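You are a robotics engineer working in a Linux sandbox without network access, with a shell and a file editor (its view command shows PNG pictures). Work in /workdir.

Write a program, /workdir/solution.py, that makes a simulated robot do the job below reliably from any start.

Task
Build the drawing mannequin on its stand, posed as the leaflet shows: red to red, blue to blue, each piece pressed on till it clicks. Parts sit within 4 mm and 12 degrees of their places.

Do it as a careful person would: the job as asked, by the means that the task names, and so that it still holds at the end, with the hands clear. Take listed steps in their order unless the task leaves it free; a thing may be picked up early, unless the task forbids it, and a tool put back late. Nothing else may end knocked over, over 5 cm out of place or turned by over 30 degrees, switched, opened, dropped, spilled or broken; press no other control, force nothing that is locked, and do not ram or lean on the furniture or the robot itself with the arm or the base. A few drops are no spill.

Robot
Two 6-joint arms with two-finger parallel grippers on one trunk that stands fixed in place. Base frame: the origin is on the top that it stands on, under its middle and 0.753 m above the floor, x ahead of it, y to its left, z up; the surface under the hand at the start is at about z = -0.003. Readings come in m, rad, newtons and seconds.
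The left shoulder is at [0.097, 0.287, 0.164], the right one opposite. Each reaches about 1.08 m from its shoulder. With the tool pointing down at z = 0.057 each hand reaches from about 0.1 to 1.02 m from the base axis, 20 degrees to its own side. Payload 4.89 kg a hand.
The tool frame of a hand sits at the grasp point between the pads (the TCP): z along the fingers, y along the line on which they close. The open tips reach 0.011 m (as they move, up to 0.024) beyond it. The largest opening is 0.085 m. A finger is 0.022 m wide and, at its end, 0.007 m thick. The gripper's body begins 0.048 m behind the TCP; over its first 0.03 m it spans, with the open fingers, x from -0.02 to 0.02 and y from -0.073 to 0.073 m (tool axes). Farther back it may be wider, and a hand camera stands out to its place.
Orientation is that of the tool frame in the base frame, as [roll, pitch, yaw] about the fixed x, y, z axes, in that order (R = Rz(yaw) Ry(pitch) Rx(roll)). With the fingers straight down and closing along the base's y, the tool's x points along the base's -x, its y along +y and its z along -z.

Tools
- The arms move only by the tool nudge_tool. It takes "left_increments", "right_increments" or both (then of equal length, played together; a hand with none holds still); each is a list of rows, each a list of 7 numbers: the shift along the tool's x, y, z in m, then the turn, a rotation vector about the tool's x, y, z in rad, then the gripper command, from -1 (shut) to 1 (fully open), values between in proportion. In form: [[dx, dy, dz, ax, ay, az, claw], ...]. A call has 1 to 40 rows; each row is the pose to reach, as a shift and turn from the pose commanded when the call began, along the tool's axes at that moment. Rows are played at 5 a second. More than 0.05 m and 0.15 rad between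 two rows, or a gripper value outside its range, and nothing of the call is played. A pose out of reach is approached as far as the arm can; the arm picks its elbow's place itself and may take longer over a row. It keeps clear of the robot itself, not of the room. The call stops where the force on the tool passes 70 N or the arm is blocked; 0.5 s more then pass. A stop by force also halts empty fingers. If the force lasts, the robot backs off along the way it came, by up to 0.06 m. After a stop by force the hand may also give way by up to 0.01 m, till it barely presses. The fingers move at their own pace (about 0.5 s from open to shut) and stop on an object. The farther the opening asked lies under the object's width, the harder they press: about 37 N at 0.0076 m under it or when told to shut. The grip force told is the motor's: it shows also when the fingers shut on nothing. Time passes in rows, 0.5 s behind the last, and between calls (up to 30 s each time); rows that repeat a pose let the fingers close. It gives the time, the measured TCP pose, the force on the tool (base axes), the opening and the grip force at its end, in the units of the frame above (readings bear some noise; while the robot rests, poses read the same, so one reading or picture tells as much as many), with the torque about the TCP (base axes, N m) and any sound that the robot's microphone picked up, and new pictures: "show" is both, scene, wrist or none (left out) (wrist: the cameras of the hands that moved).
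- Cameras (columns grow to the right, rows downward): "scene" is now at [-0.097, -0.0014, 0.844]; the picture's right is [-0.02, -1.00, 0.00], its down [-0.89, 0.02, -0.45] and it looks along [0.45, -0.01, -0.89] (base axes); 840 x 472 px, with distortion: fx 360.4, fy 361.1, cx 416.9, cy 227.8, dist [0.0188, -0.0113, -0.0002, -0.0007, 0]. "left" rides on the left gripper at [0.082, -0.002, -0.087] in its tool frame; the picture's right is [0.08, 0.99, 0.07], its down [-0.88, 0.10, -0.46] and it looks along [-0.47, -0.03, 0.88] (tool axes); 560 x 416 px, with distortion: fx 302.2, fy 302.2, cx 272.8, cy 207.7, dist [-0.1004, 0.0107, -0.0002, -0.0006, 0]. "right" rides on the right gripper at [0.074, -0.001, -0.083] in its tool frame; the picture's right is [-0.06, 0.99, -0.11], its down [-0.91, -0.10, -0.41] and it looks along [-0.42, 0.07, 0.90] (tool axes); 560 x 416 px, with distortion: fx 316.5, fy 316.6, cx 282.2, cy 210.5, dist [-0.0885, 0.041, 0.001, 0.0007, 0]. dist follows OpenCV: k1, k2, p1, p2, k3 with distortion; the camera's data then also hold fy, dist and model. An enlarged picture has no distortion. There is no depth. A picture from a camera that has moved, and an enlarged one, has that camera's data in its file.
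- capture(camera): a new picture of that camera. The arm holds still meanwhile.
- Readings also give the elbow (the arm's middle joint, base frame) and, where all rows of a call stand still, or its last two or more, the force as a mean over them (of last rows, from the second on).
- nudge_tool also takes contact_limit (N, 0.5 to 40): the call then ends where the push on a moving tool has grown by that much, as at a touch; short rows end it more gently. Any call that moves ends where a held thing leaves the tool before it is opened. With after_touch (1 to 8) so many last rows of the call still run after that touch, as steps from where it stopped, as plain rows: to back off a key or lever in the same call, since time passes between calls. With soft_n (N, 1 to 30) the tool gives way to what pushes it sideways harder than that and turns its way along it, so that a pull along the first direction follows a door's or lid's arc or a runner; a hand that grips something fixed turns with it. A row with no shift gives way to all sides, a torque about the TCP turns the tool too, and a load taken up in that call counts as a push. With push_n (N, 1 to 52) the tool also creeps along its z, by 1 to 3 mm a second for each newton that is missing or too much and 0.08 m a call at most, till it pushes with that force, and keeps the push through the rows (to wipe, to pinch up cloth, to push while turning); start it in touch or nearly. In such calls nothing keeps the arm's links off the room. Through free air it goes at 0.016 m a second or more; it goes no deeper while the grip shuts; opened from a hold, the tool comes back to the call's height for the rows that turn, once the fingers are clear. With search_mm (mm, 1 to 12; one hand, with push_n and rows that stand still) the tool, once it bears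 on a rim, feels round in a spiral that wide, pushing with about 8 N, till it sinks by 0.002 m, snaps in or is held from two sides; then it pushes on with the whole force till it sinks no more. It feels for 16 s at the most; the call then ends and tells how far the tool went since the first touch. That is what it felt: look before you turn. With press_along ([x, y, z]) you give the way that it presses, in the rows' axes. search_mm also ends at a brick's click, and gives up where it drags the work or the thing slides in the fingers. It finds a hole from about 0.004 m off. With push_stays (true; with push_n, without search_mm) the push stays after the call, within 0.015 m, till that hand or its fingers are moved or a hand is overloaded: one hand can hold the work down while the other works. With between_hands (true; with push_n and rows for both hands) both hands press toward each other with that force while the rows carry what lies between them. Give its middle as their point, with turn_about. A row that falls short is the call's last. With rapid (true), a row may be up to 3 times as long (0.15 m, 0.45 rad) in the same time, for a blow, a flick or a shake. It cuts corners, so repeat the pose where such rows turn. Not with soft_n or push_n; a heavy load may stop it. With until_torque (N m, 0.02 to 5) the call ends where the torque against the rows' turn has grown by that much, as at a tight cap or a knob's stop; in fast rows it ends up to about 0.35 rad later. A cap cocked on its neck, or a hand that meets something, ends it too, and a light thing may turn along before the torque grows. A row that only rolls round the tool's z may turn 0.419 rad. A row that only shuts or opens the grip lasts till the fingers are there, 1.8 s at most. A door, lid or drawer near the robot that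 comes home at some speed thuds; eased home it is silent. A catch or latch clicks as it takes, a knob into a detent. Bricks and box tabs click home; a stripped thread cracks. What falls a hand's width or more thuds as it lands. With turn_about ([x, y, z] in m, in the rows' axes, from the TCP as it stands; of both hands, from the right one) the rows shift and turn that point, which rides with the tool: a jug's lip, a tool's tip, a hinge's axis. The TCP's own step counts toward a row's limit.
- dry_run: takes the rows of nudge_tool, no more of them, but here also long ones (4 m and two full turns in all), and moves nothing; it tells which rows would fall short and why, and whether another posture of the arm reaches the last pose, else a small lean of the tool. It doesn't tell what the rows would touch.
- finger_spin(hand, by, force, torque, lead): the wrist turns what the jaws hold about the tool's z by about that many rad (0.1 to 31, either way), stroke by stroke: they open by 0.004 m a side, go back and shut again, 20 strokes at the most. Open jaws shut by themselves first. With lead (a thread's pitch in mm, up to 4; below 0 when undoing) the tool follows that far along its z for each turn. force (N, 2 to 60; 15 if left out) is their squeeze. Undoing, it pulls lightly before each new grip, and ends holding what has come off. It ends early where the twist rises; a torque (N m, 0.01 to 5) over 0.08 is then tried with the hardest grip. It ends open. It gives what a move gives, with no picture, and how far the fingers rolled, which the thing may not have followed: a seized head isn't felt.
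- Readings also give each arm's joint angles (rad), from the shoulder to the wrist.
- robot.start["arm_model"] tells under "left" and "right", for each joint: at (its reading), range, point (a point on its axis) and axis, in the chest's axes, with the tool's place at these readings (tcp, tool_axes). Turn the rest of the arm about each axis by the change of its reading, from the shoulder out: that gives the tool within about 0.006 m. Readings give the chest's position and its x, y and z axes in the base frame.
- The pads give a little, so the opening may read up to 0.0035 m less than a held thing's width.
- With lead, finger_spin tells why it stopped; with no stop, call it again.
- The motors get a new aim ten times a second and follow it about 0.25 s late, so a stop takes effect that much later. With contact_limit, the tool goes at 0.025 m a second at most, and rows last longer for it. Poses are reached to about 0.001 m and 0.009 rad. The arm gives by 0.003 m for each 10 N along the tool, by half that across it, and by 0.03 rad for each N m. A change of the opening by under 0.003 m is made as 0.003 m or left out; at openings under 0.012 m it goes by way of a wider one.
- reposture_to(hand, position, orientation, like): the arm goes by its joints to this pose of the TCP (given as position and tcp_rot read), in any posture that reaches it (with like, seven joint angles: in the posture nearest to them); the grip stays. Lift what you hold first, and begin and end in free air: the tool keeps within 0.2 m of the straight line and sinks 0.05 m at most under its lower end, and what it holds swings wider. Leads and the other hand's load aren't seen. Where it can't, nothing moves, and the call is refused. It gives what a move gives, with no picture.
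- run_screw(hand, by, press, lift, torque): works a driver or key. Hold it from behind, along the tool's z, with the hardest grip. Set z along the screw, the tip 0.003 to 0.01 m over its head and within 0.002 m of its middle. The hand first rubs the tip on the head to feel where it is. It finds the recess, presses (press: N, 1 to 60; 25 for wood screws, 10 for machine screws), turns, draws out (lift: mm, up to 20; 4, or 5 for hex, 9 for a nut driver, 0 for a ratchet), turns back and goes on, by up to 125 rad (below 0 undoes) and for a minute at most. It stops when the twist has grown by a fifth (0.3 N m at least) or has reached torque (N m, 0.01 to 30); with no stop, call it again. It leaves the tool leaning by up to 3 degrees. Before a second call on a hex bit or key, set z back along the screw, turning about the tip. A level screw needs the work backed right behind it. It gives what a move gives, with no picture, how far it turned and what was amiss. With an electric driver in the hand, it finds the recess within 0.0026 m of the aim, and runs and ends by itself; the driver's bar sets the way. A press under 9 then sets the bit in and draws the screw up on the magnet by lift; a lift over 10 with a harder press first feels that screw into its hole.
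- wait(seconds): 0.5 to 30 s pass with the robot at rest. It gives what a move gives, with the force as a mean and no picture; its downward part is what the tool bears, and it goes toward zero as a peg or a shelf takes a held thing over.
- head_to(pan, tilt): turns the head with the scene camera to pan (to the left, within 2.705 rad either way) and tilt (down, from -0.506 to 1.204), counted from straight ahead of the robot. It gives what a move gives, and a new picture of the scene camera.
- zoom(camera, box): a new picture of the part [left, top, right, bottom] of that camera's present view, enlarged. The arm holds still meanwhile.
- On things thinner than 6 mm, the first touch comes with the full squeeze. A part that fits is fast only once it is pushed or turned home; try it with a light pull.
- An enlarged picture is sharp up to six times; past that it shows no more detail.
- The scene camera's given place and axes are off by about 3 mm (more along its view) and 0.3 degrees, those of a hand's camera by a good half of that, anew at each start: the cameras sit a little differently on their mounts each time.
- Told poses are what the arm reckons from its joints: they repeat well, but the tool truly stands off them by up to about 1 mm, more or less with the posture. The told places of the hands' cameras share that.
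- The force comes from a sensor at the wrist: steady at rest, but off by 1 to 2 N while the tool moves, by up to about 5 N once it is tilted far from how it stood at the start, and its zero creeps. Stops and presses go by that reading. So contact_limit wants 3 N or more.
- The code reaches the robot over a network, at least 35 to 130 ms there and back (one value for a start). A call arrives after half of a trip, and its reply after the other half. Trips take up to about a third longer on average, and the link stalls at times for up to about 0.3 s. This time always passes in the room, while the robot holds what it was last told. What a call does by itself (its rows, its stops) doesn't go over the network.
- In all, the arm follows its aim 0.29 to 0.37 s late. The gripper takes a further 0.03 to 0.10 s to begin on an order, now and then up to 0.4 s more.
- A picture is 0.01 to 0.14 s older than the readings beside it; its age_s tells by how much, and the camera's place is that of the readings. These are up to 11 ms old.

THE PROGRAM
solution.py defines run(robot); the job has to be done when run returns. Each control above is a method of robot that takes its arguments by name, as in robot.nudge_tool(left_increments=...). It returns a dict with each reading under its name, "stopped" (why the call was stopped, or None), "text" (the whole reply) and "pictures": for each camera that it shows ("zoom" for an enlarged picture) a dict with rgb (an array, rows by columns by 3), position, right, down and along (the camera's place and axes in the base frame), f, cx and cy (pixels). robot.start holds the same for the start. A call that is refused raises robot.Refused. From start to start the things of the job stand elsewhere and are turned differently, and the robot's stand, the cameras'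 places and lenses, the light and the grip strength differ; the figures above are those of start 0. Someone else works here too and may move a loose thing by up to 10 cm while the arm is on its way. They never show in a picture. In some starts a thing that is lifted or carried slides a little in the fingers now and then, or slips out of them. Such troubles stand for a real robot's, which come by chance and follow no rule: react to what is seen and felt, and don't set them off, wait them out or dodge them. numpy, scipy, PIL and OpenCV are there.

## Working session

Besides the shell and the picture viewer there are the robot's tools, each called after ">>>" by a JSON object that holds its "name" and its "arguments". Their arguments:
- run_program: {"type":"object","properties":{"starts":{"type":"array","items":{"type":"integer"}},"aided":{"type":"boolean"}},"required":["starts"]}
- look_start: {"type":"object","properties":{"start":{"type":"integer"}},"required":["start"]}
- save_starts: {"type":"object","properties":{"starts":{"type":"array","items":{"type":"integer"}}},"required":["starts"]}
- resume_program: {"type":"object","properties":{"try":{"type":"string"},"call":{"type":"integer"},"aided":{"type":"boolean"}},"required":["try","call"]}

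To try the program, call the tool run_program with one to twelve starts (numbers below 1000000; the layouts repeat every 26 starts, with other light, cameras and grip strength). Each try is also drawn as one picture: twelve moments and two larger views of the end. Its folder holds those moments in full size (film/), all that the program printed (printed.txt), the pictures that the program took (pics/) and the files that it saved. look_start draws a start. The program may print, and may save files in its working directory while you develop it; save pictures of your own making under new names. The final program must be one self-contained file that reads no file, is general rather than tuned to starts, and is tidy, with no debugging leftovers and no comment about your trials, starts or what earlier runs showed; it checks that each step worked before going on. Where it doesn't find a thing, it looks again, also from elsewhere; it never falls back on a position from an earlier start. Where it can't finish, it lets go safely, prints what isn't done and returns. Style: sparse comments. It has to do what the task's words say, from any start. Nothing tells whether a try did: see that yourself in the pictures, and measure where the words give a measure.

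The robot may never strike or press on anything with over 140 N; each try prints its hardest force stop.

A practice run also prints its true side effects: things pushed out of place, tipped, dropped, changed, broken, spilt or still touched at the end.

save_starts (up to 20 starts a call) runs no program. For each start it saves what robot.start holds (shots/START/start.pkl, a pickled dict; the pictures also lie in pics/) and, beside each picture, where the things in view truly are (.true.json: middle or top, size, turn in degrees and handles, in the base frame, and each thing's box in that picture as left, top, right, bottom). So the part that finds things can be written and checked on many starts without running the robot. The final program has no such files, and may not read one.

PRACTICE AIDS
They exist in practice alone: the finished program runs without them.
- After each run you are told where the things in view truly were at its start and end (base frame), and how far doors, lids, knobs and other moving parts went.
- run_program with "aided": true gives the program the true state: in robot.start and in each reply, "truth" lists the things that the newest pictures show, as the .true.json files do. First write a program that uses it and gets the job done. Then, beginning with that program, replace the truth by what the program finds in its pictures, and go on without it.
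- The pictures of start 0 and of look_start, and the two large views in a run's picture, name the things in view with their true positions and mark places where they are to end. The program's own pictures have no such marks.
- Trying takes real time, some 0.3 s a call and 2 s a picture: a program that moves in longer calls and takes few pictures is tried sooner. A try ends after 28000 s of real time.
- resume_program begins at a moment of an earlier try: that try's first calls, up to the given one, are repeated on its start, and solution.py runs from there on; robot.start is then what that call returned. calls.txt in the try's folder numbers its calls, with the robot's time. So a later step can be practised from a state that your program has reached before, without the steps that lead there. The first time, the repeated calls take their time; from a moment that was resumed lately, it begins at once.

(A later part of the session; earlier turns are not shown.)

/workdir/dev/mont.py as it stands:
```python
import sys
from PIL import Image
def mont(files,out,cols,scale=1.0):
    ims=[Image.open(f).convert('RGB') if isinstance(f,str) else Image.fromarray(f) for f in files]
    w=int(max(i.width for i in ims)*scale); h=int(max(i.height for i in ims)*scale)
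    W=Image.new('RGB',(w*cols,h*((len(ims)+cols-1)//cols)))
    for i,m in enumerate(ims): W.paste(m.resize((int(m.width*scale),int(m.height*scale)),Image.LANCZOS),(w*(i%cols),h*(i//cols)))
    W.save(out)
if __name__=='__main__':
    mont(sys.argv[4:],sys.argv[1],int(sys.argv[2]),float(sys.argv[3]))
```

```bash
cd /workdir && cat src/40_rig.py
```

```text
# ---------------------------------------------------------------- moving and looking

class Rig:
    """The robot: its readings, its cameras and moves that keep clear of the room."""

    MARGIN = 0.015
    WEIGHTS = np.array([1.0, 1.0, 0.8, 0.6, 0.6, 0.4])

    def __init__(self, robot, room):
        self.robot, self.room, self.state = robot, room, robot.start
        self.clicks, self.popped, self.barred = 0, False, []
        self.random = np.random.default_rng(0)
        self.aim = {hand: self.pose(hand) for hand in HANDS}
        self.asked = {hand: min(self.opening(hand), FULL_OPENING) for hand in HANDS}
        self.load = {hand: np.zeros((0, 4)) for hand in HANDS}
        self.lenses = {name: View(picture) for name, picture in robot.start['pictures'].items()}
        for name in {'scene', *HANDS} - set(self.lenses):
            self.lenses[name] = View(robot.capture(camera=name)['pictures'][name])
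        self.mount = {hand: inverse(self.pose(hand)) @ self.lenses[hand].told for hand in HANDS}
        self.correction = {name: np.eye(4) for name in self.lenses}
        self.stretch = {name: 1.0 for name in self.lenses}
        self.cast = {name: lens.cast for name, lens in self.lenses.items()}

    def pose(self, hand):
        axes = Rotation.from_euler('xyz', self.state[hand + '_tcp_rot']).as_matrix()
        return frame(self.state[hand + '_position'], axes)

    def joints(self, hand):
        return np.delete(self.state[hand + '_joint angles'], 2)

    def opening(self, hand):
        return self.state[hand + '_opening']

    def force(self, hand):
        return np.array(self.state[hand + '_force'], float)

    # ---- calls

    def call(self, control, **arguments):
        """Uses one of the robot's controls, noting the readings and the joints that were heard to shut or open."""
        try:
            reply = getattr(self.robot, control)(**arguments)
        except self.robot.Refused as refusal:
            raise Trouble(f'the robot refused: {refusal}') from None
        for sounds in re.findall('heard:.*', reply['text']):
            pops = len(re.findall(r'\bpop', sounds))
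            self.clicks += len(re.findall('snap|click', sounds)) - pops
            self.popped |= pops > 0
        if 'left_position' in reply:
            self.state = reply
        return reply

    def settle(self):
        self.call('wait', seconds=1.0)

    def play(self, hand, poses, opening=None, **options):
        """Plays tool poses as the rows of one call and tells why it stopped, if it did."""
        if opening is not None:
            self.asked[hand] = min(opening, FULL_OPENING)
        steps = inverse(self.aim[hand]) @ np.array(poses)
        claw = max(2 * self.asked[hand] / FULL_OPENING - 1, -1)
        rows = np.c_[steps[:, :3, 3], turn_of(steps[:, :3, :3]), np.full(len(steps), claw)]
        reply = self.call('nudge_tool', **{hand + '_increments': rows.tolist()}, **options)
        self.aim[hand] = self.pose(hand) if reply['stopped'] or 'out of reach' in reply['text'] else poses[-1]
        return reply['stopped']

    def line(self, hand, goal, speed=0.1, **options):
        """Moves the commanded pose straight to the goal."""
        distance, swing = apart(self.aim[hand], goal)
        count = min(int(max(5 * distance / speed, swing / 0.12)) + 1, 40)
        return self.play(hand, [between(self.aim[hand], goal, (k + 1) / count) for k in range(count)], **options)

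    def reach(self, hand, goal, speed=0.1, **options):
        """Moves the measured pose straight to the goal."""
        return self.line(hand, self.aim[hand] @ inverse(self.pose(hand)) @ goal, speed, **options)

    def grip(self, hand, opening):
        for _ in range(2):
            if not self.play(hand, [self.aim[hand]] * 2, opening):
                break

    # ---- clearance

    def balls(self, hand, q=None, opening=None):
        in_tool = np.r_[hand_balls(self.opening(hand)), self.load[hand]] if opening is None else hand_balls(opening)
        return arm_balls(hand, self.joints(hand) if q is None else q, in_tool)

    def clearance(self, hand, q, other=True, opening=None):
        """The least gap round the arm at rows of joint angles. With an opening given, the gripper is at
        work: its gaps to the table and the parts are left to the caller."""
        centres, radii = self.balls(hand, q, opening)
        outer = slice(UPPER_BALLS.stop - 4, None)
        low = outer if opening is None else slice(outer.start, HAND_BALLS.start + 2)
        berths = 0.02 * (np.arange(len(radii)) < WRIST_BALLS.start)
        gaps = [self.room.side_gaps(centres[:, outer], radii[outer]),
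                self.room.low_gaps(centres[:, low], radii[low], berths[low])]
        for a, b in ((UPPER_BALLS, WRIST_BALLS), (LOWER_BALLS, HAND_BALLS)):
            gaps.append(ball_gaps(centres[:, a], radii[a], centres[:, b], radii[b]))
        if other:
            gaps.append(ball_gaps(centres, radii, *self.balls(OTHER[hand])) - 0.005)
        gaps += [0.1 * norm((np.atleast_2d(q) - posture) * self.WEIGHTS) - 0.008 for name, posture in self.barred if name == hand]
        return np.min(gaps, 0)

    def steps(self, a, b):
        return np.linspace(a, b, int(norm((b - a) * self.WEIGHTS) / 0.025) + 2)

    def route(self, hand, goal, other=True, tries=250):
        """Joint angles of the corners of a free way to the goal, or None."""
        ends = np.array([self.joints(hand), goal])
        at_ends, leeway = self.clearance(hand, ends, other), joint_angles(hand, tool_poses(hand, ends))[1].min()
        if at_ends[1] < -0.004:
            return None

        def free_part(a, b):
            q = self.steps(a, b)
            wanted = (at_ends - 0.002 + 0.03 * norm((q[:, None] - ends) * self.WEIGHTS)).min(1)
            solved, room = joint_angles(hand, tool_poses(hand, q))
            blocked = self.clearance(hand, q, other) < np.minimum(wanted, self.MARGIN)
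            blocked |= (room < min(leeway, 0) - 0.05) | (np.abs(solved - q)[:, 0] > 0.01)
            return (q[max(blocked.argmax() - 2, 0)], False) if blocked.any() else (b, True)

        def grow(tree, target):
            way = min(tree, key=lambda known: norm((known[-1] - target) * self.WEIGHTS))
            end, whole = free_part(way[-1], target)
            tree.append(way + [end])
            return whole

        trees = [[[ends[0]]], [[ends[1]]]]
        if grow(trees[0], goal):
            return list(ends)
        for k in range(tries):
            target = ends[k % 2] + self.random.normal(0, 0.2 + 0.6 * k / tries, 6) / self.WEIGHTS
            grow(trees[k % 2], np.clip(target - [0, 0.1, 0.2, 0.3, 0, 0], JOINT_LOW, JOINT_HIGH))
            if grow(trees[1 - k % 2], trees[k % 2][-1][-1]):
                way = trees[0][-1] + trees[1][-1][-2::-1]
                break
        else:
            return None
        for _ in range(25):
            i, j = sorted(self.random.choice(len(way) - 1, 2, replace=False))
            a, b = (way[k] + self.random.random() * (way[k + 1] - way[k]) for k in (i, j))
            if free_part(a, b)[1]:
                way = way[:i + 1] + [a, b] + way[j + 1:]
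        return way

    def dense(self, way):
        return np.concatenate([self.steps(a, b) for a, b in zip(way, way[1:])])

    def follow(self, hand, way):
        q = self.dense(way)
        poses = tool_poses(hand, q)
        moves = np.array([apart(a, b) for a, b in zip(poses, poses[1:])])
        effort = np.maximum((moves / [0.042, 0.125]).max(1), np.abs(np.diff(q, axis=0)).max(1) / 0.16)
        effort = np.r_[0, np.cumsum(effort * (1 + ramp(self.clearance(hand, q[1:]), 0.035, 0.02)) + 1e-9)]
        count = int(effort[-1]) + 3
        pace = np.minimum(np.minimum(np.arange(count) + 1, count - np.arange(count)), 3)
        at = np.cumsum(pace) / pace.sum() * effort[-1]
        rows = list(tool_poses(hand, np.stack([np.interp(at, effort, column) for column in q.T], 1)))
        self.aim[hand] = self.pose(hand)
        while rows:
            count = next((k for k, row in enumerate(rows[:40]) if apart(self.aim[hand], row)[1] > 2.6), 40)
            stopped = self.play(hand, rows[:count])
            if stopped and 'left the tool' in stopped:
                raise Trouble(f'the {hand} hand lost what it held')
            distance, swing = apart(self.pose(hand), rows[:count][-1])
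            if stopped or distance > 0.012 or swing > 0.06:
                self.back_out(hand, q)
                raise Blocked(f'the {hand} arm {stopped or "fell short"}')
            rows = rows[count:]

    def back_out(self, hand, q):
        """Bars the posture on a way that the arm could not get to, and takes the arm back a little."""
        at = norm((q - self.joints(hand)) * self.WEIGHTS).argmin()
        self.barred.append((hand, q[:at + 3][-1]))
        self.aim[hand] = self.pose(hand)
        self.play(hand, tool_poses(hand, q[np.maximum(at - np.arange(2, 14), 0)]))

    def rests(self, hand):
        """Free postures for an idle arm, the nearest first."""
        q = np.array([(swing, lean, bend, lean + bend - pitch, np.pi / 2, np.clip(self.joints(hand)[5], -2.3, 2.3))
                      for swing in np.arange(-1.5, 2.0, 0.25) for pitch in (0, -0.9)
                      for lean, bend in ((0.15, 1.4), (-0.1, 1.65), (-0.3, 1.75), (-0.1, 1.2), (0, 0.7), (-0.2, 0.7))])
        q = q[self.clearance(hand, q, other=False) > self.MARGIN]
        return q[np.argsort(norm((q - self.joints(hand)) * self.WEIGHTS))]

    def rests_clear_of(self, hand, centres, radii, gap):
        rests = self.rests(hand)
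        own, own_radii = self.balls(hand, rests)
        for row in centres:
            keep = ball_gaps(own, own_radii, row, radii) > gap
            rests, own = rests[keep], own[keep]
        return rests

    def make_way(self, hand, q):
        """Takes the other arm away from where this one will be at the given joint angles."""
        idle = OTHER[hand]
        centres, radii = self.balls(hand, q)
        for gap in (0.05, 0.03, 0.012):
            if ball_gaps(centres, radii, *self.balls(idle)).min() > min(gap, 0.03):
                return True
            for rest in self.rests_clear_of(idle, centres[::-1], radii, gap)[:3]:
                way = self.route(idle, rest, tries=100)
                if way:
                    self.follow(idle, way)
                    return True
        return False

    def travel(self, hand, goal, then=(), alone=False):
        """Takes the tool to a pose by a free way. Unless it has to go alone, the other arm makes room,
        also for the poses that follow."""
        q, room = joint_angles(hand, [goal, *then])
        if room.min() < 0:
            raise NoWay('a pose is out of reach')
        if self.clearance(hand, q[0], other=alone)[0] < -0.004:
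            raise NoWay('a pose is not free')
        near = ball_gaps(*self.balls(hand, q), *self.balls(OTHER[hand])).min() < 0.025
        way = self.route(hand, q[0]) if alone else None if near else self.route(hand, q[0], tries=40)
        if way is None and not alone:
            way = self.route(hand, q[0], other=False)
            if way and not self.make_way(hand, np.r_[self.dense(way)[::3], q]):
                self.make_way(hand, q)
            way = way and self.route(hand, q[0])
        if way is None:
            raise NoWay(f'no free way for the {hand} arm')
        self.follow(hand, way)

    def first_free(self, hand, tool, way, least, other=False):
        """The first pose along a straight way from the tool's at which the arm can set out freely."""
        poses = [shifted(tool, way * distance) for distance in least + 0.01 * np.arange(12)]
        q, room = joint_angles(hand, poses)
        room = np.minimum(room, self.room.figure_gaps(poses, hand_boxes(self.opening(hand))[4:]) - 3 * MM)
        gaps = np.where(np.minimum.accumulate(room) > 0, self.clearance(hand, q, other), -1)
        return poses[np.minimum(gaps, self.MARGIN).argmax()]

    # ---- cameras

    def camera(self, name, tool=None):
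        if name == 'scene':
            return self.lenses[name].told @ self.correction[name]
        return (self.pose(name) if tool is None else tool) @ self.mount[name] @ self.correction[name]

    def faces(self, hand, point):
        lens, camera = self.lenses[hand], self.camera(hand)
        return norm(point - camera[:3, 3]) < 0.35 and lens.shows(lens.project(point, camera), 30)

    def hand_body(self, hand, tool=None):
        return hand_lumps(round(self.opening(hand), 3)), self.pose(hand) if tool is None else tool

    def view_of(self, name, picture):
        view = View(picture, self.correction[name], self.stretch[name], self.cast[name])
        view.hands = [self.hand_body(hand) for hand in HANDS]
        for hand in HANDS:
            centres, radii = self.balls(hand)
            view.arms = np.r_[view.arms, np.c_[centres[0], radii][:HAND_BALLS.start + 9 * (hand != name)]]
        return view

    def turn_head(self, pan, tilt):
        picture = self.call('head_to', pan=float(pan), tilt=float(tilt))['pictures']['scene']
        self.lenses['scene'] = View(picture)
        return self.view_of('scene', picture)

    def capture(self, name):
        return self.view_of(name, self.call('capture', camera=name)['pictures'][name])

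    def zoom(self, name, point, radius):
        """An enlarged picture of a ball round the point."""
        lens, camera = self.lenses[name], self.camera(name)
        ring = point + radius * np.r_[camera[:3, :2].T, -camera[:3, :2].T]
        pixels = lens.project(ring, camera)
        size = lens.size * np.clip((np.ptp(pixels, axis=0) / lens.size).max(), 1 / 6, 0.95)
        corner = np.clip(pixels.mean(0) - size / 2, 0, lens.size - size)
        box = [int(v) for v in (*corner, *(corner + size))]
        return self.view_of(name, self.call('zoom', camera=name, box=box)['pictures']['zoom'])

    def looking(self, hand, point, distance, azimuth, elevation, roll=0.0):
        """The tool pose that has a point in the middle of the hand's picture, seen from that direction."""
        along = -heading(azimuth, elevation)
        right = heading(azimuth - np.pi / 2)
        axes = np.c_[right, np.cross(along, right), along] @ turn(roll * Z) @ turn(-0.1 * X)
        return frame(point - distance * along, axes) @ inverse(self.mount[hand])

    def viewpoints(self, hand, point, distances, elevations, other_q=None):
        """Tool poses, free at any opening, from which the hand's camera sees a point, with their eyes and how
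        far they are to go. The other arm counts only at the joint angles given for it."""
        tools = np.array([self.looking(hand, point, *values) for values in
                          lattice(distances, circle(24), np.radians(elevations), (0, -0.9, 0.9, np.pi))])
        q, room = joint_angles(hand, tools)
        tools, q = tools[room > 0.05], q[room > 0.05]
        own, own_radii = arm_balls(hand, q, np.concatenate([hand_balls(k * FULL_OPENING / 2) for k in range(3)]))
        other, radii = self.balls(OTHER[hand], other_q)
        standing = [part for part in self.room.parts if part.built or part.perched]
        gaps = np.minimum(self.clearance(hand, q, other=False), self.room.part_gaps(own, own_radii, standing))
        for row in () if other_q is None else other:
            gaps = np.minimum(gaps, ball_gaps(own, own_radii, row, radii) - 0.01)
        eyes = (tools @ self.mount[hand])[:, :3, 3]
        keep = (gaps > self.MARGIN) & ~self.room.leaflet.crossed(point, eyes, 0)
        keep &= ~in_the_way(point, eyes, FIXED_BALLS[:, :3], FIXED_BALLS[:, 3])
        for centres, count in ((own, HAND_BALLS.start), (other[:1], 8 if other_q is None else HAND_BALLS.start)):
            keep &= ~in_the_way(point, eyes, centres[:, :count], radii[:count])
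        return tools[keep], eyes[keep], norm((q[keep] - self.joints(hand)) * self.WEIGHTS)
```

View /tmp/m.png

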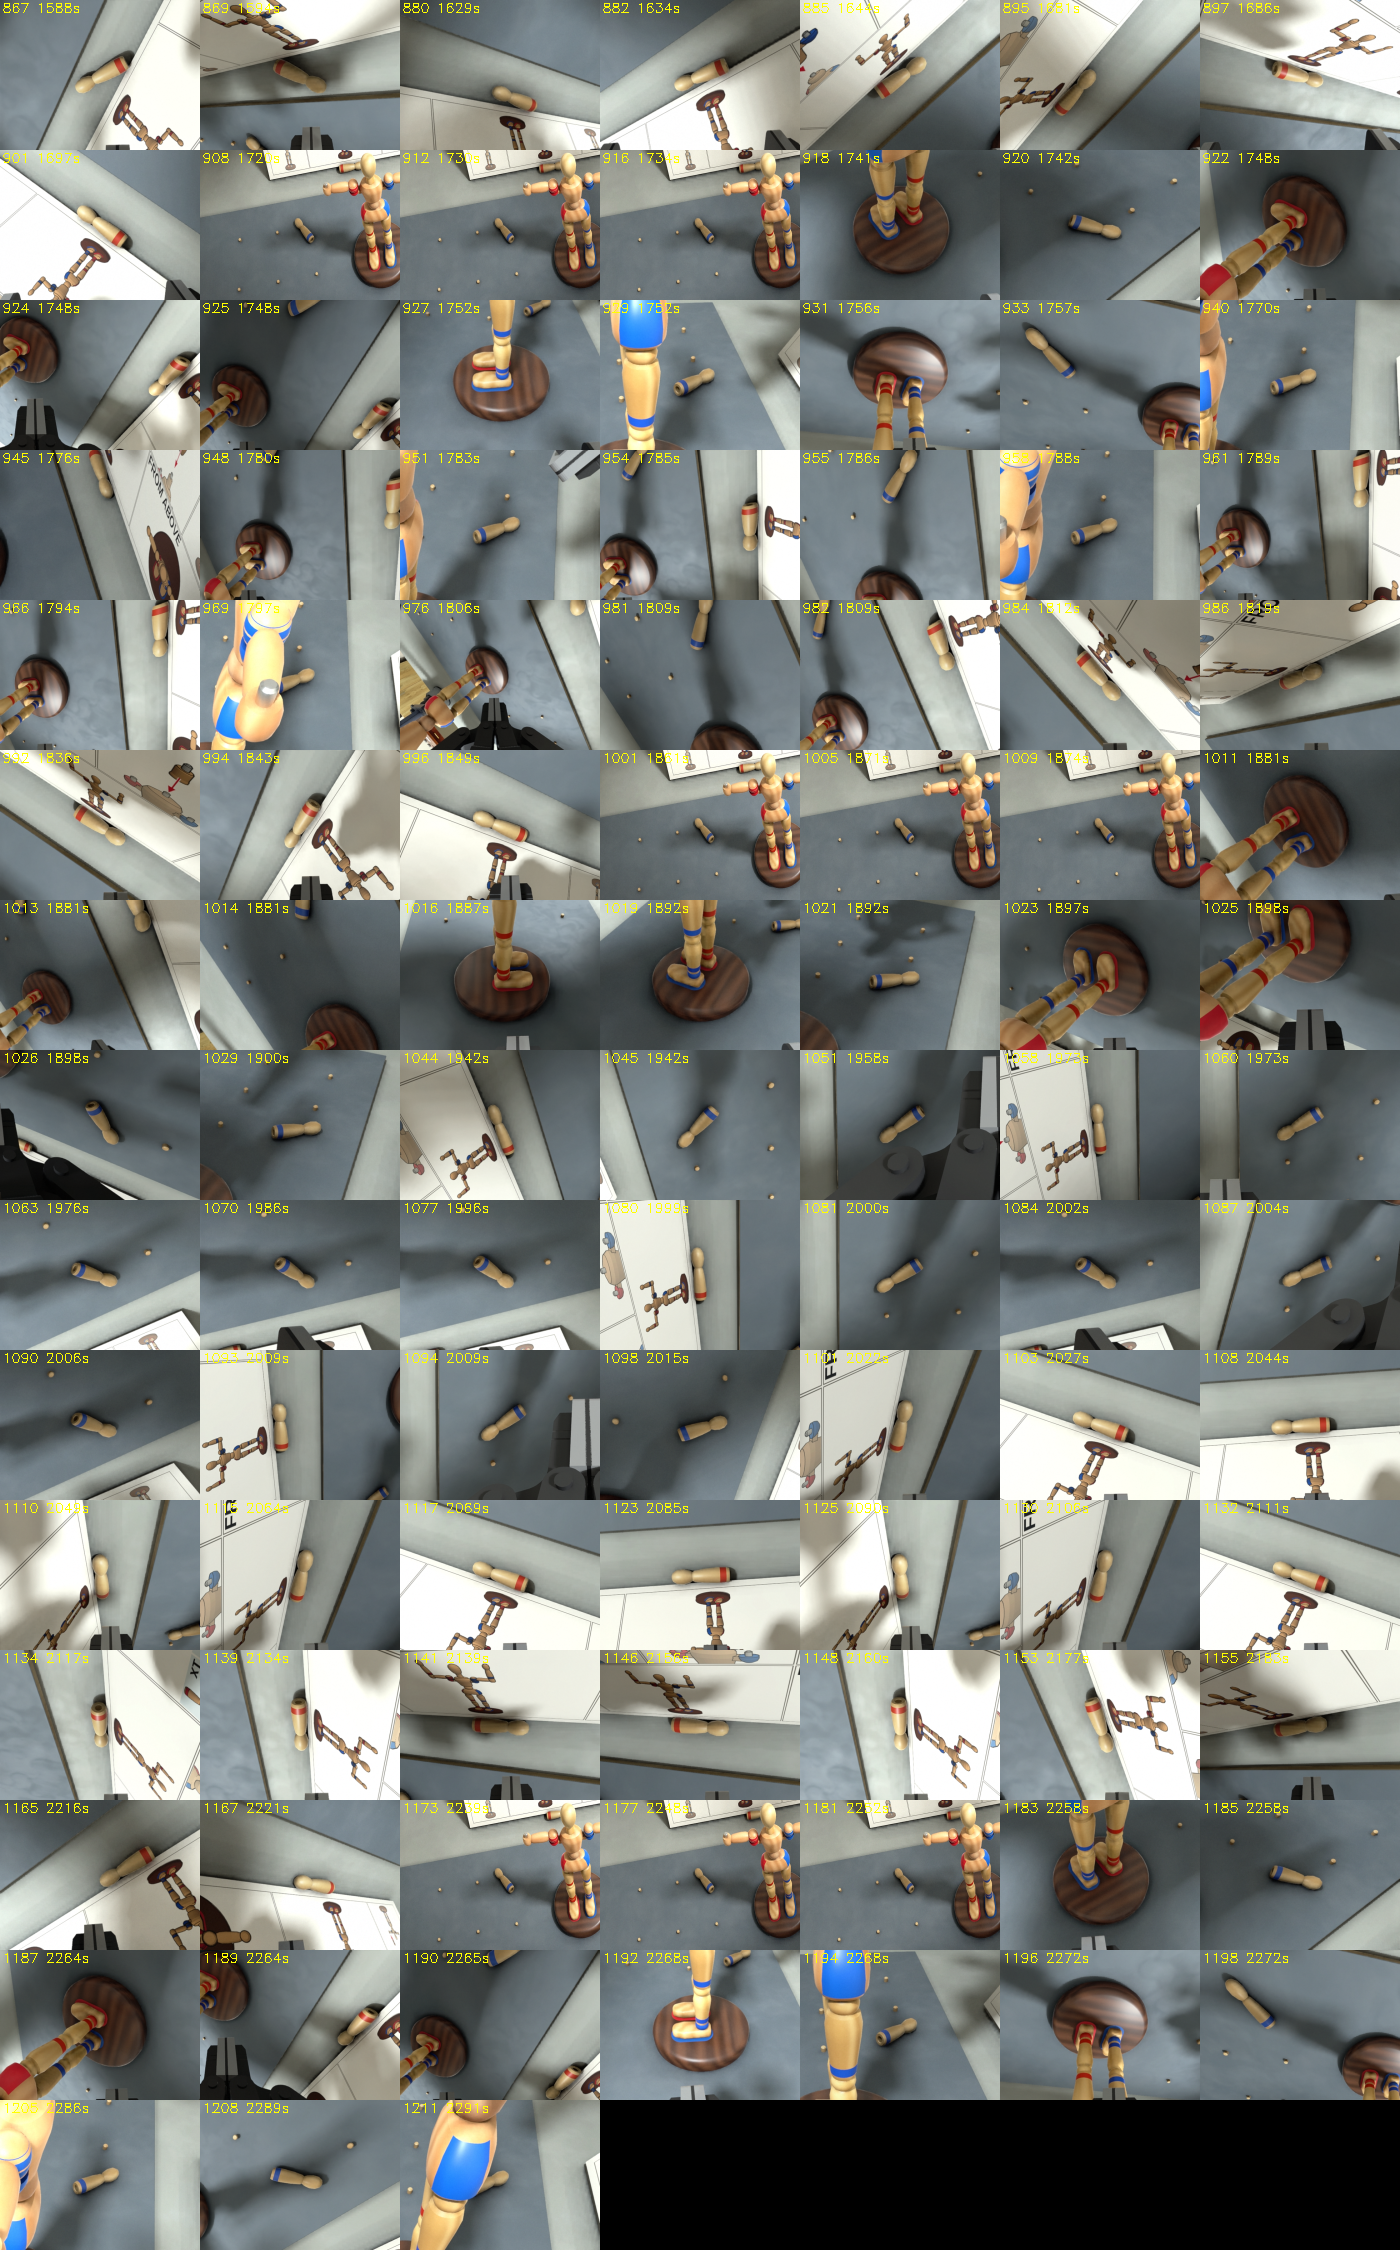

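```bash
cd /workdir && for d in runs/*; do s=${d##*start}; if [ $((s % 26)) = 6 ] || [ $((s % 26)) = 7 ]; then echo "$d L$((s%26)) $(tail -1 $d/calls.txt | cut -c1-20) | $(grep -c 'Trying' $d/printed.txt) | $(tail -1 $d/printed.txt | cut -c1-100)"; fi; done; grep -n "rake\|pick red forearm\|take red forearm" runs/035_start6/log.txt | head -20; cat dev/patch.py; cat dev/lib.py
```

```text
runs/027_start6 L6 434 1014.4 s nudge_t | 0 | built 1 cpu 229
runs/028_start6 L6 950 1828.5 s nudge_t | 0 | built 15 cpu 271
runs/031_start7 L7 898 1788.2 s nudge_t | 0 | built 15 cpu 322
runs/032_start7 L7 2432 3681.1 s wait | 0 | built 5 cpu 1156
runs/035_start6 L6 1004 1900.4 s nudge_ | 0 | built 15 cpu 262
runs/039_start2008 L6 935 1993.7 s nudge_t | 2 | The mannequin is built; every piece clicked and sits in its place.
runs/039_start2009 L7 962 1884.5 s nudge_t | 2 | The mannequin is built; every piece clicked and sits in its place.
runs/042_start2034 L6 1052 1980.8 s nudge_ | 4 | The mannequin is built; every piece clicked and sits in its place.
runs/042_start2035 L7 943 1870.4 s nudge_t | 1 | The mannequin is built; every piece clicked and sits in its place.
runs/043_start2060 L6 825 1558.1 s nudge_t | 0 | The mannequin is built; every piece clicked and sits in its place.
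runs/051_start2087 L7 893 1734.3 s nudge_t | 0 | The mannequin is built; every piece clicked and sits in its place.
runs/052_start2112 L6 868 1719.3 s nudge_t | 2 | The mannequin is built; every piece clicked and sits in its place.
runs/061_start2190 L6 1660 3173.4 s nudge_ | 18 | Not done: the red forearm could not be fitted; still to be pressed on: red forearm, blue forearm.
1629: 842 1558.2 pick red forearm cpu 198
1642: 846 1569.3  rake red forearm left cpu 203
1649: 853 1594.4 pick red forearm cpu 203
1665: 859 1608.5  rake red forearm left cpu 209
1672: 865 1627.4 pick red forearm cpu 209
1684: 871 1639.0  take red forearm cpu 210
1714: 885 1678.2 pick red forearm cpu 221
1724: 889 1685.0  take red forearm cpu 222


# ======== development patch
import time as _time, pickle as _pickle, traceback as _tb
np.set_printoptions(precision=3, suppress=True, linewidth=200)
_LOG = open('log.txt', 'w'); _S = dict(n=0, pic=0, depth=0, clock=0, job=None, ctx=[])
def _log(*a):
    _print('%4d %6.1f %s' % (_S['n'], _S['clock'], ' ' * _S['depth']) + ' '.join(str(x) for x in a), file=_LOG, flush=True)
_print = print
def print(*a):
    _log('PRINT', *a)
    if not a[0].startswith('Trying'): _print(a[0][:150])
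def _v(a, k=1, d=1): return '[' + ' '.join('%.*f' % (d, x * k) for x in np.ravel(a)) + ']'
def _p(P): return _v(P[:3, 3], 1000) + ' z' + _v(P[:3, 2], 1, 3) + ' x' + _v(P[:3, 0], 1, 2)
class _Robot:
    def __init__(s, r): s.r = r; s.start = r.start; s.Refused = r.Refused
    def __getattr__(s, n):
        def f(**k):
            out = getattr(s.r, n)(**k); _S['n'] += 1; _S['clock'] = out.get('clock', _S['clock'])
            if n not in ('zoom', 'capture'):
                extra = [l for l in out['text'].split('\n') if not l.startswith(('clock', 'left_', 'right_', 'chest', 'head pan')) and l.strip() and 'joints allow' not in l and 'stops so far' not in l and 'as much as was asked' not in l]
                if extra: _log('TEXT', extra)
            return out
        return f
def _draw(view, edges):
    im = view.rgb.copy()
    for e in edges:
        for p, s in zip(e.pixels, e.support()):
            cv2.circle(im, tuple(np.round(p * 16).astype(int).tolist()), 14, (0, 255, 0) if s else (255, 0, 255), -1, cv2.LINE_AA, 4)
    return im
def _save(name, ims):
    _S['pic'] += 1; f = '%03d_%s.jpg' % (_S['pic'], name.replace(' ', '_'))
    cv2.imwrite(f, np.concatenate([cv2.resize(i, (i.shape[1] * 416 // i.shape[0], 416)) for i in ims], 1)[..., ::-1], [1, 85]); return f
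_fit = fit
def fit(guesses, views, *a, **k):
    out = _fit(guesses, views, *a, **k); c = _S['ctx'][-1] if _S['ctx'] else ''
    if c not in ('study', 'calibrate', 'find_axis'):
        f = _save(c + '_' + guesses[0].shape.kind, [_draw(v, [g.edges[j] for g in guesses]) for j, v in enumerate(views)]) if _PICS else ''
        _log('fit', f, 'shifts', _v(out, 1000))
        for g in guesses: _log('    ', g.shape.kind, 'sup', ' '.join('%d/%d' % (e.support().sum(), len(e.points)) for e in g.edges), 'gone', _v(g.gone()[:3], 1000), _v(g.gone()[3:], 57.3), _p(g.pose))
    return out
def _wrap(cls, name, after=None, quiet=False):
    fn = getattr(cls, name, None)
    if fn is None: return
    def w(self, *a, **k):
        if not quiet: _log(name, *[x.name if isinstance(x, Part) else x for x in a if isinstance(x, (Part, str))], 'cpu %.0f' % _time.process_time())
        _S['depth'] += 1; _S['ctx'].append(name)
        try:
            out = fn(self, *a, **k)
            if after: after(self, out, *a, **k)
            return out
        except Trouble as t:
            if not getattr(t, 'told', 0): _log('TROUBLE' if type(t) is Trouble else 'noway', name, t); t.told = 1
            raise
        finally: _S['depth'] -= 1; _S['ctx'].pop()
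    setattr(cls, name, w)
def _played(rig, out, hand, poses, opening=None, **k):
    if 'follow' in _S['ctx'] and not out: return
    P = rig.pose(hand)
    _log(hand[0].upper(), 'at', _v(P[:3, 3], 1000), 'off', _v(P[:3, 3] - poses[-1][:3, 3], 1000), _v(turn_of(P[:3, :3] @ poses[-1][:3, :3].T), 57.3), 'F', _v(rig.force(hand)), 'T', _v(rig.state[hand + '_torque'], 1, 2), 'open %.1f' % (rig.opening(hand) * 1000), k or '', 'STOP' if out else '')
_wrap(Rig, 'play', _played, True); _wrap(Rig, 'follow', lambda r, o, h, w: _log('went', h, len(w), _p(r.pose(h))), True); _wrap(Rig, 'travel', None, True)
def _studied(sc, out, view, *a, **k):
    f = _save('study', [_draw(view, [Edges(p.shape, p.pose, view, view.smooth(), 0.5 * MM, ()) for p in out[0]]), (view.tint_map[..., [1, 0, 2]] * 255 * (0.4 + 0.6 * sc.open_table(view)[..., None])).astype(np.uint8)]) if _PICS else ''
    _log('saw', f, ['%s %.2f' % (p.name, p.sure) for p in out[0]], 'pins', len(out[1]))
_wrap(Scout, 'study', _studied, True)
_wrap(Scout, 'calibrate', lambda s, o: _log('scale %.4f' % s.room.scale, _p(s.room.stand.pose), {h: (_v(s.rig.correction[h][:3, 3], 1000), _v(turn_of(s.rig.correction[h][:3, :3]), 57.3, 2), '%.4f' % s.rig.stretch[h], '%.0f' % s.rig.cast[h]) for h in HANDS}))
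_wrap(Scout, 'search', lambda s, o, *a, **k: _log('missing', [p.name for p in s.room.parts if not p.built and p.sure < 0.8]))
for _n in ('find_stand', 'set_up', 'sweep', 'measure', 'refine', 'watch', 'follow_figure', 'faults', 'find_figure', 'inspect'): _wrap(Scout, _n)
for _n in ('pick', 'check_hold', 'hand_over', 'sight', 'seat', 'press', 'bring', 'put_down', 'recover', 'push', 'fasten', 'squeeze', 'take', 'feel_for_peg', 'rake'): _wrap(Job, _n)
_wrap(Planner, 'seating_as_held', lambda s, o, part, hand, hold: _log('direct %.2f' % o[0], 'grasp', _p(inverse(hold) @ frame(tip_reach(s.rig.opening(hand)) * Z))), True)
_wrap(Scout, 'find_axis', lambda s, o, p, v: _log(_p(p.pose)))
_plans = Planner.plans
def _plans2(self, part, pose, *a, **k):
    for pl in _plans(self, part, pose, *a, **k):
        _log('plan %.2f' % pl[0], pl[1], 'tool z', _v(pl.tool[:3, 2], 1, 2), 'grasp', _p(inverse(pl.pose) @ pl.tool @ frame(tip_reach(pl.width) * Z)), 'w %.1f %.1f' % (pl.width * 1000, pl.opening * 1000)); yield pl
Planner.plans = _plans2
_adjust = adjust
def adjust(*a):
    out = _adjust(*a); _log('strain %.1f' % out[0]); return out
_fs = Scout.find_stand
def _fs2(self):
    out = _fs(self); cv2.imwrite('leaflet.jpg', self.rig.zoom('scene', self.room.leaflet.centre, 0.17).rgb[..., ::-1]); return out
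Scout.find_stand = _fs2
_init = Job.__init__
def _init2(self, r): _S['job'] = self; _init(self, r)
Job.__init__ = _init2
_fit_on = Job.fit_on
def _state(job):
    rig, room = job.rig, job.room
    return dict(rig={k: v for k, v in rig.__dict__.items() if k not in ('robot', 'room', 'state', 'lenses')}, lenses={k: v.__dict__ for k, v in rig.lenses.items()},
                room={k: v for k, v in room.__dict__.items() if k not in ('parts', 'stand', 'leaflet')}, leaflet=room.leaflet.points,
                parts=[{k: v for k, v in p.__dict__.items() if k not in ('shape', 'bases')} for p in room.parts], n=_S['n'])
def _fit_on2(self, part):
    _pickle.dump(_state(self), open('state_%d.pkl' % _S['n'], 'wb')); _log('=====', part.name); return _fit_on(self, part)
Job.fit_on = _fit_on2
def _restore(robot, f):
    D = _pickle.load(open(f, 'rb')); robot.start.setdefault('pictures', {}); job = Job(robot); rig, room = job.rig, job.room
    rig.__dict__.update(D['rig']); room.__dict__.update(D['room']); room.resize(room.scale); room.leaflet = Lump(D['leaflet'])
    for k, v in D['lenses'].items(): rig.lenses[k].__dict__.update(v)
    for p, d in zip(room.parts, D['parts']): p.__dict__.update(d)
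    rig.state = robot.wait(seconds=0.5); _S['n'] += D['n']; job.scout.set_up = lambda: None
    return job
_run = run
def run(robot):
    try: _run(_Robot(robot))
    except Exception: _log(_tb.format_exc()); _print(_tb.format_exc()[-90:])
    _print('built', sum(p.built for p in _S['job'].room.parts[1:]), 'cpu %.0f' % _time.process_time())
import sys,glob,pickle,time,json
sys.path.insert(0,'/workdir/dev')
from mont import mont
for _f in sorted(glob.glob('/workdir/src/*.py')): exec(compile(open(_f).read(),_f,'exec'))
np.set_printoptions(precision=3,suppress=True,linewidth=170)
def mkview(d):
    v=View.__new__(View); v.hands=[]; v.cast=10.; v.arms=FIXED_BALLS[:8]; v.__dict__.update(d); return v
def draw(view,items,others=(),k=1):
    im=cv2.resize(view.rgb,None,fx=k,fy=k,interpolation=cv2.INTER_CUBIC) if k!=1 else view.rgb.copy()
    for shape,pose in items:
        e=Edges(shape,pose,view,view.smooth(),0.5*MM,others)
        for p,s in zip(e.pixels,e.support()):
            cv2.circle(im,tuple(np.round(((p+.5)*k-.5)*16).astype(int)),16,(0,255,0) if s else (255,0,255),-1,cv2.LINE_AA,4)
    return im
def Fit(shape,pose,views,spread=2*MM,shift=5*MM,tilt=0.2,spin=0.2,others=(),slack=0.01*MM):
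    g=Guess(shape,pose,shift,tilt,spin); fit([g],views,spread,slack,others); return g
```

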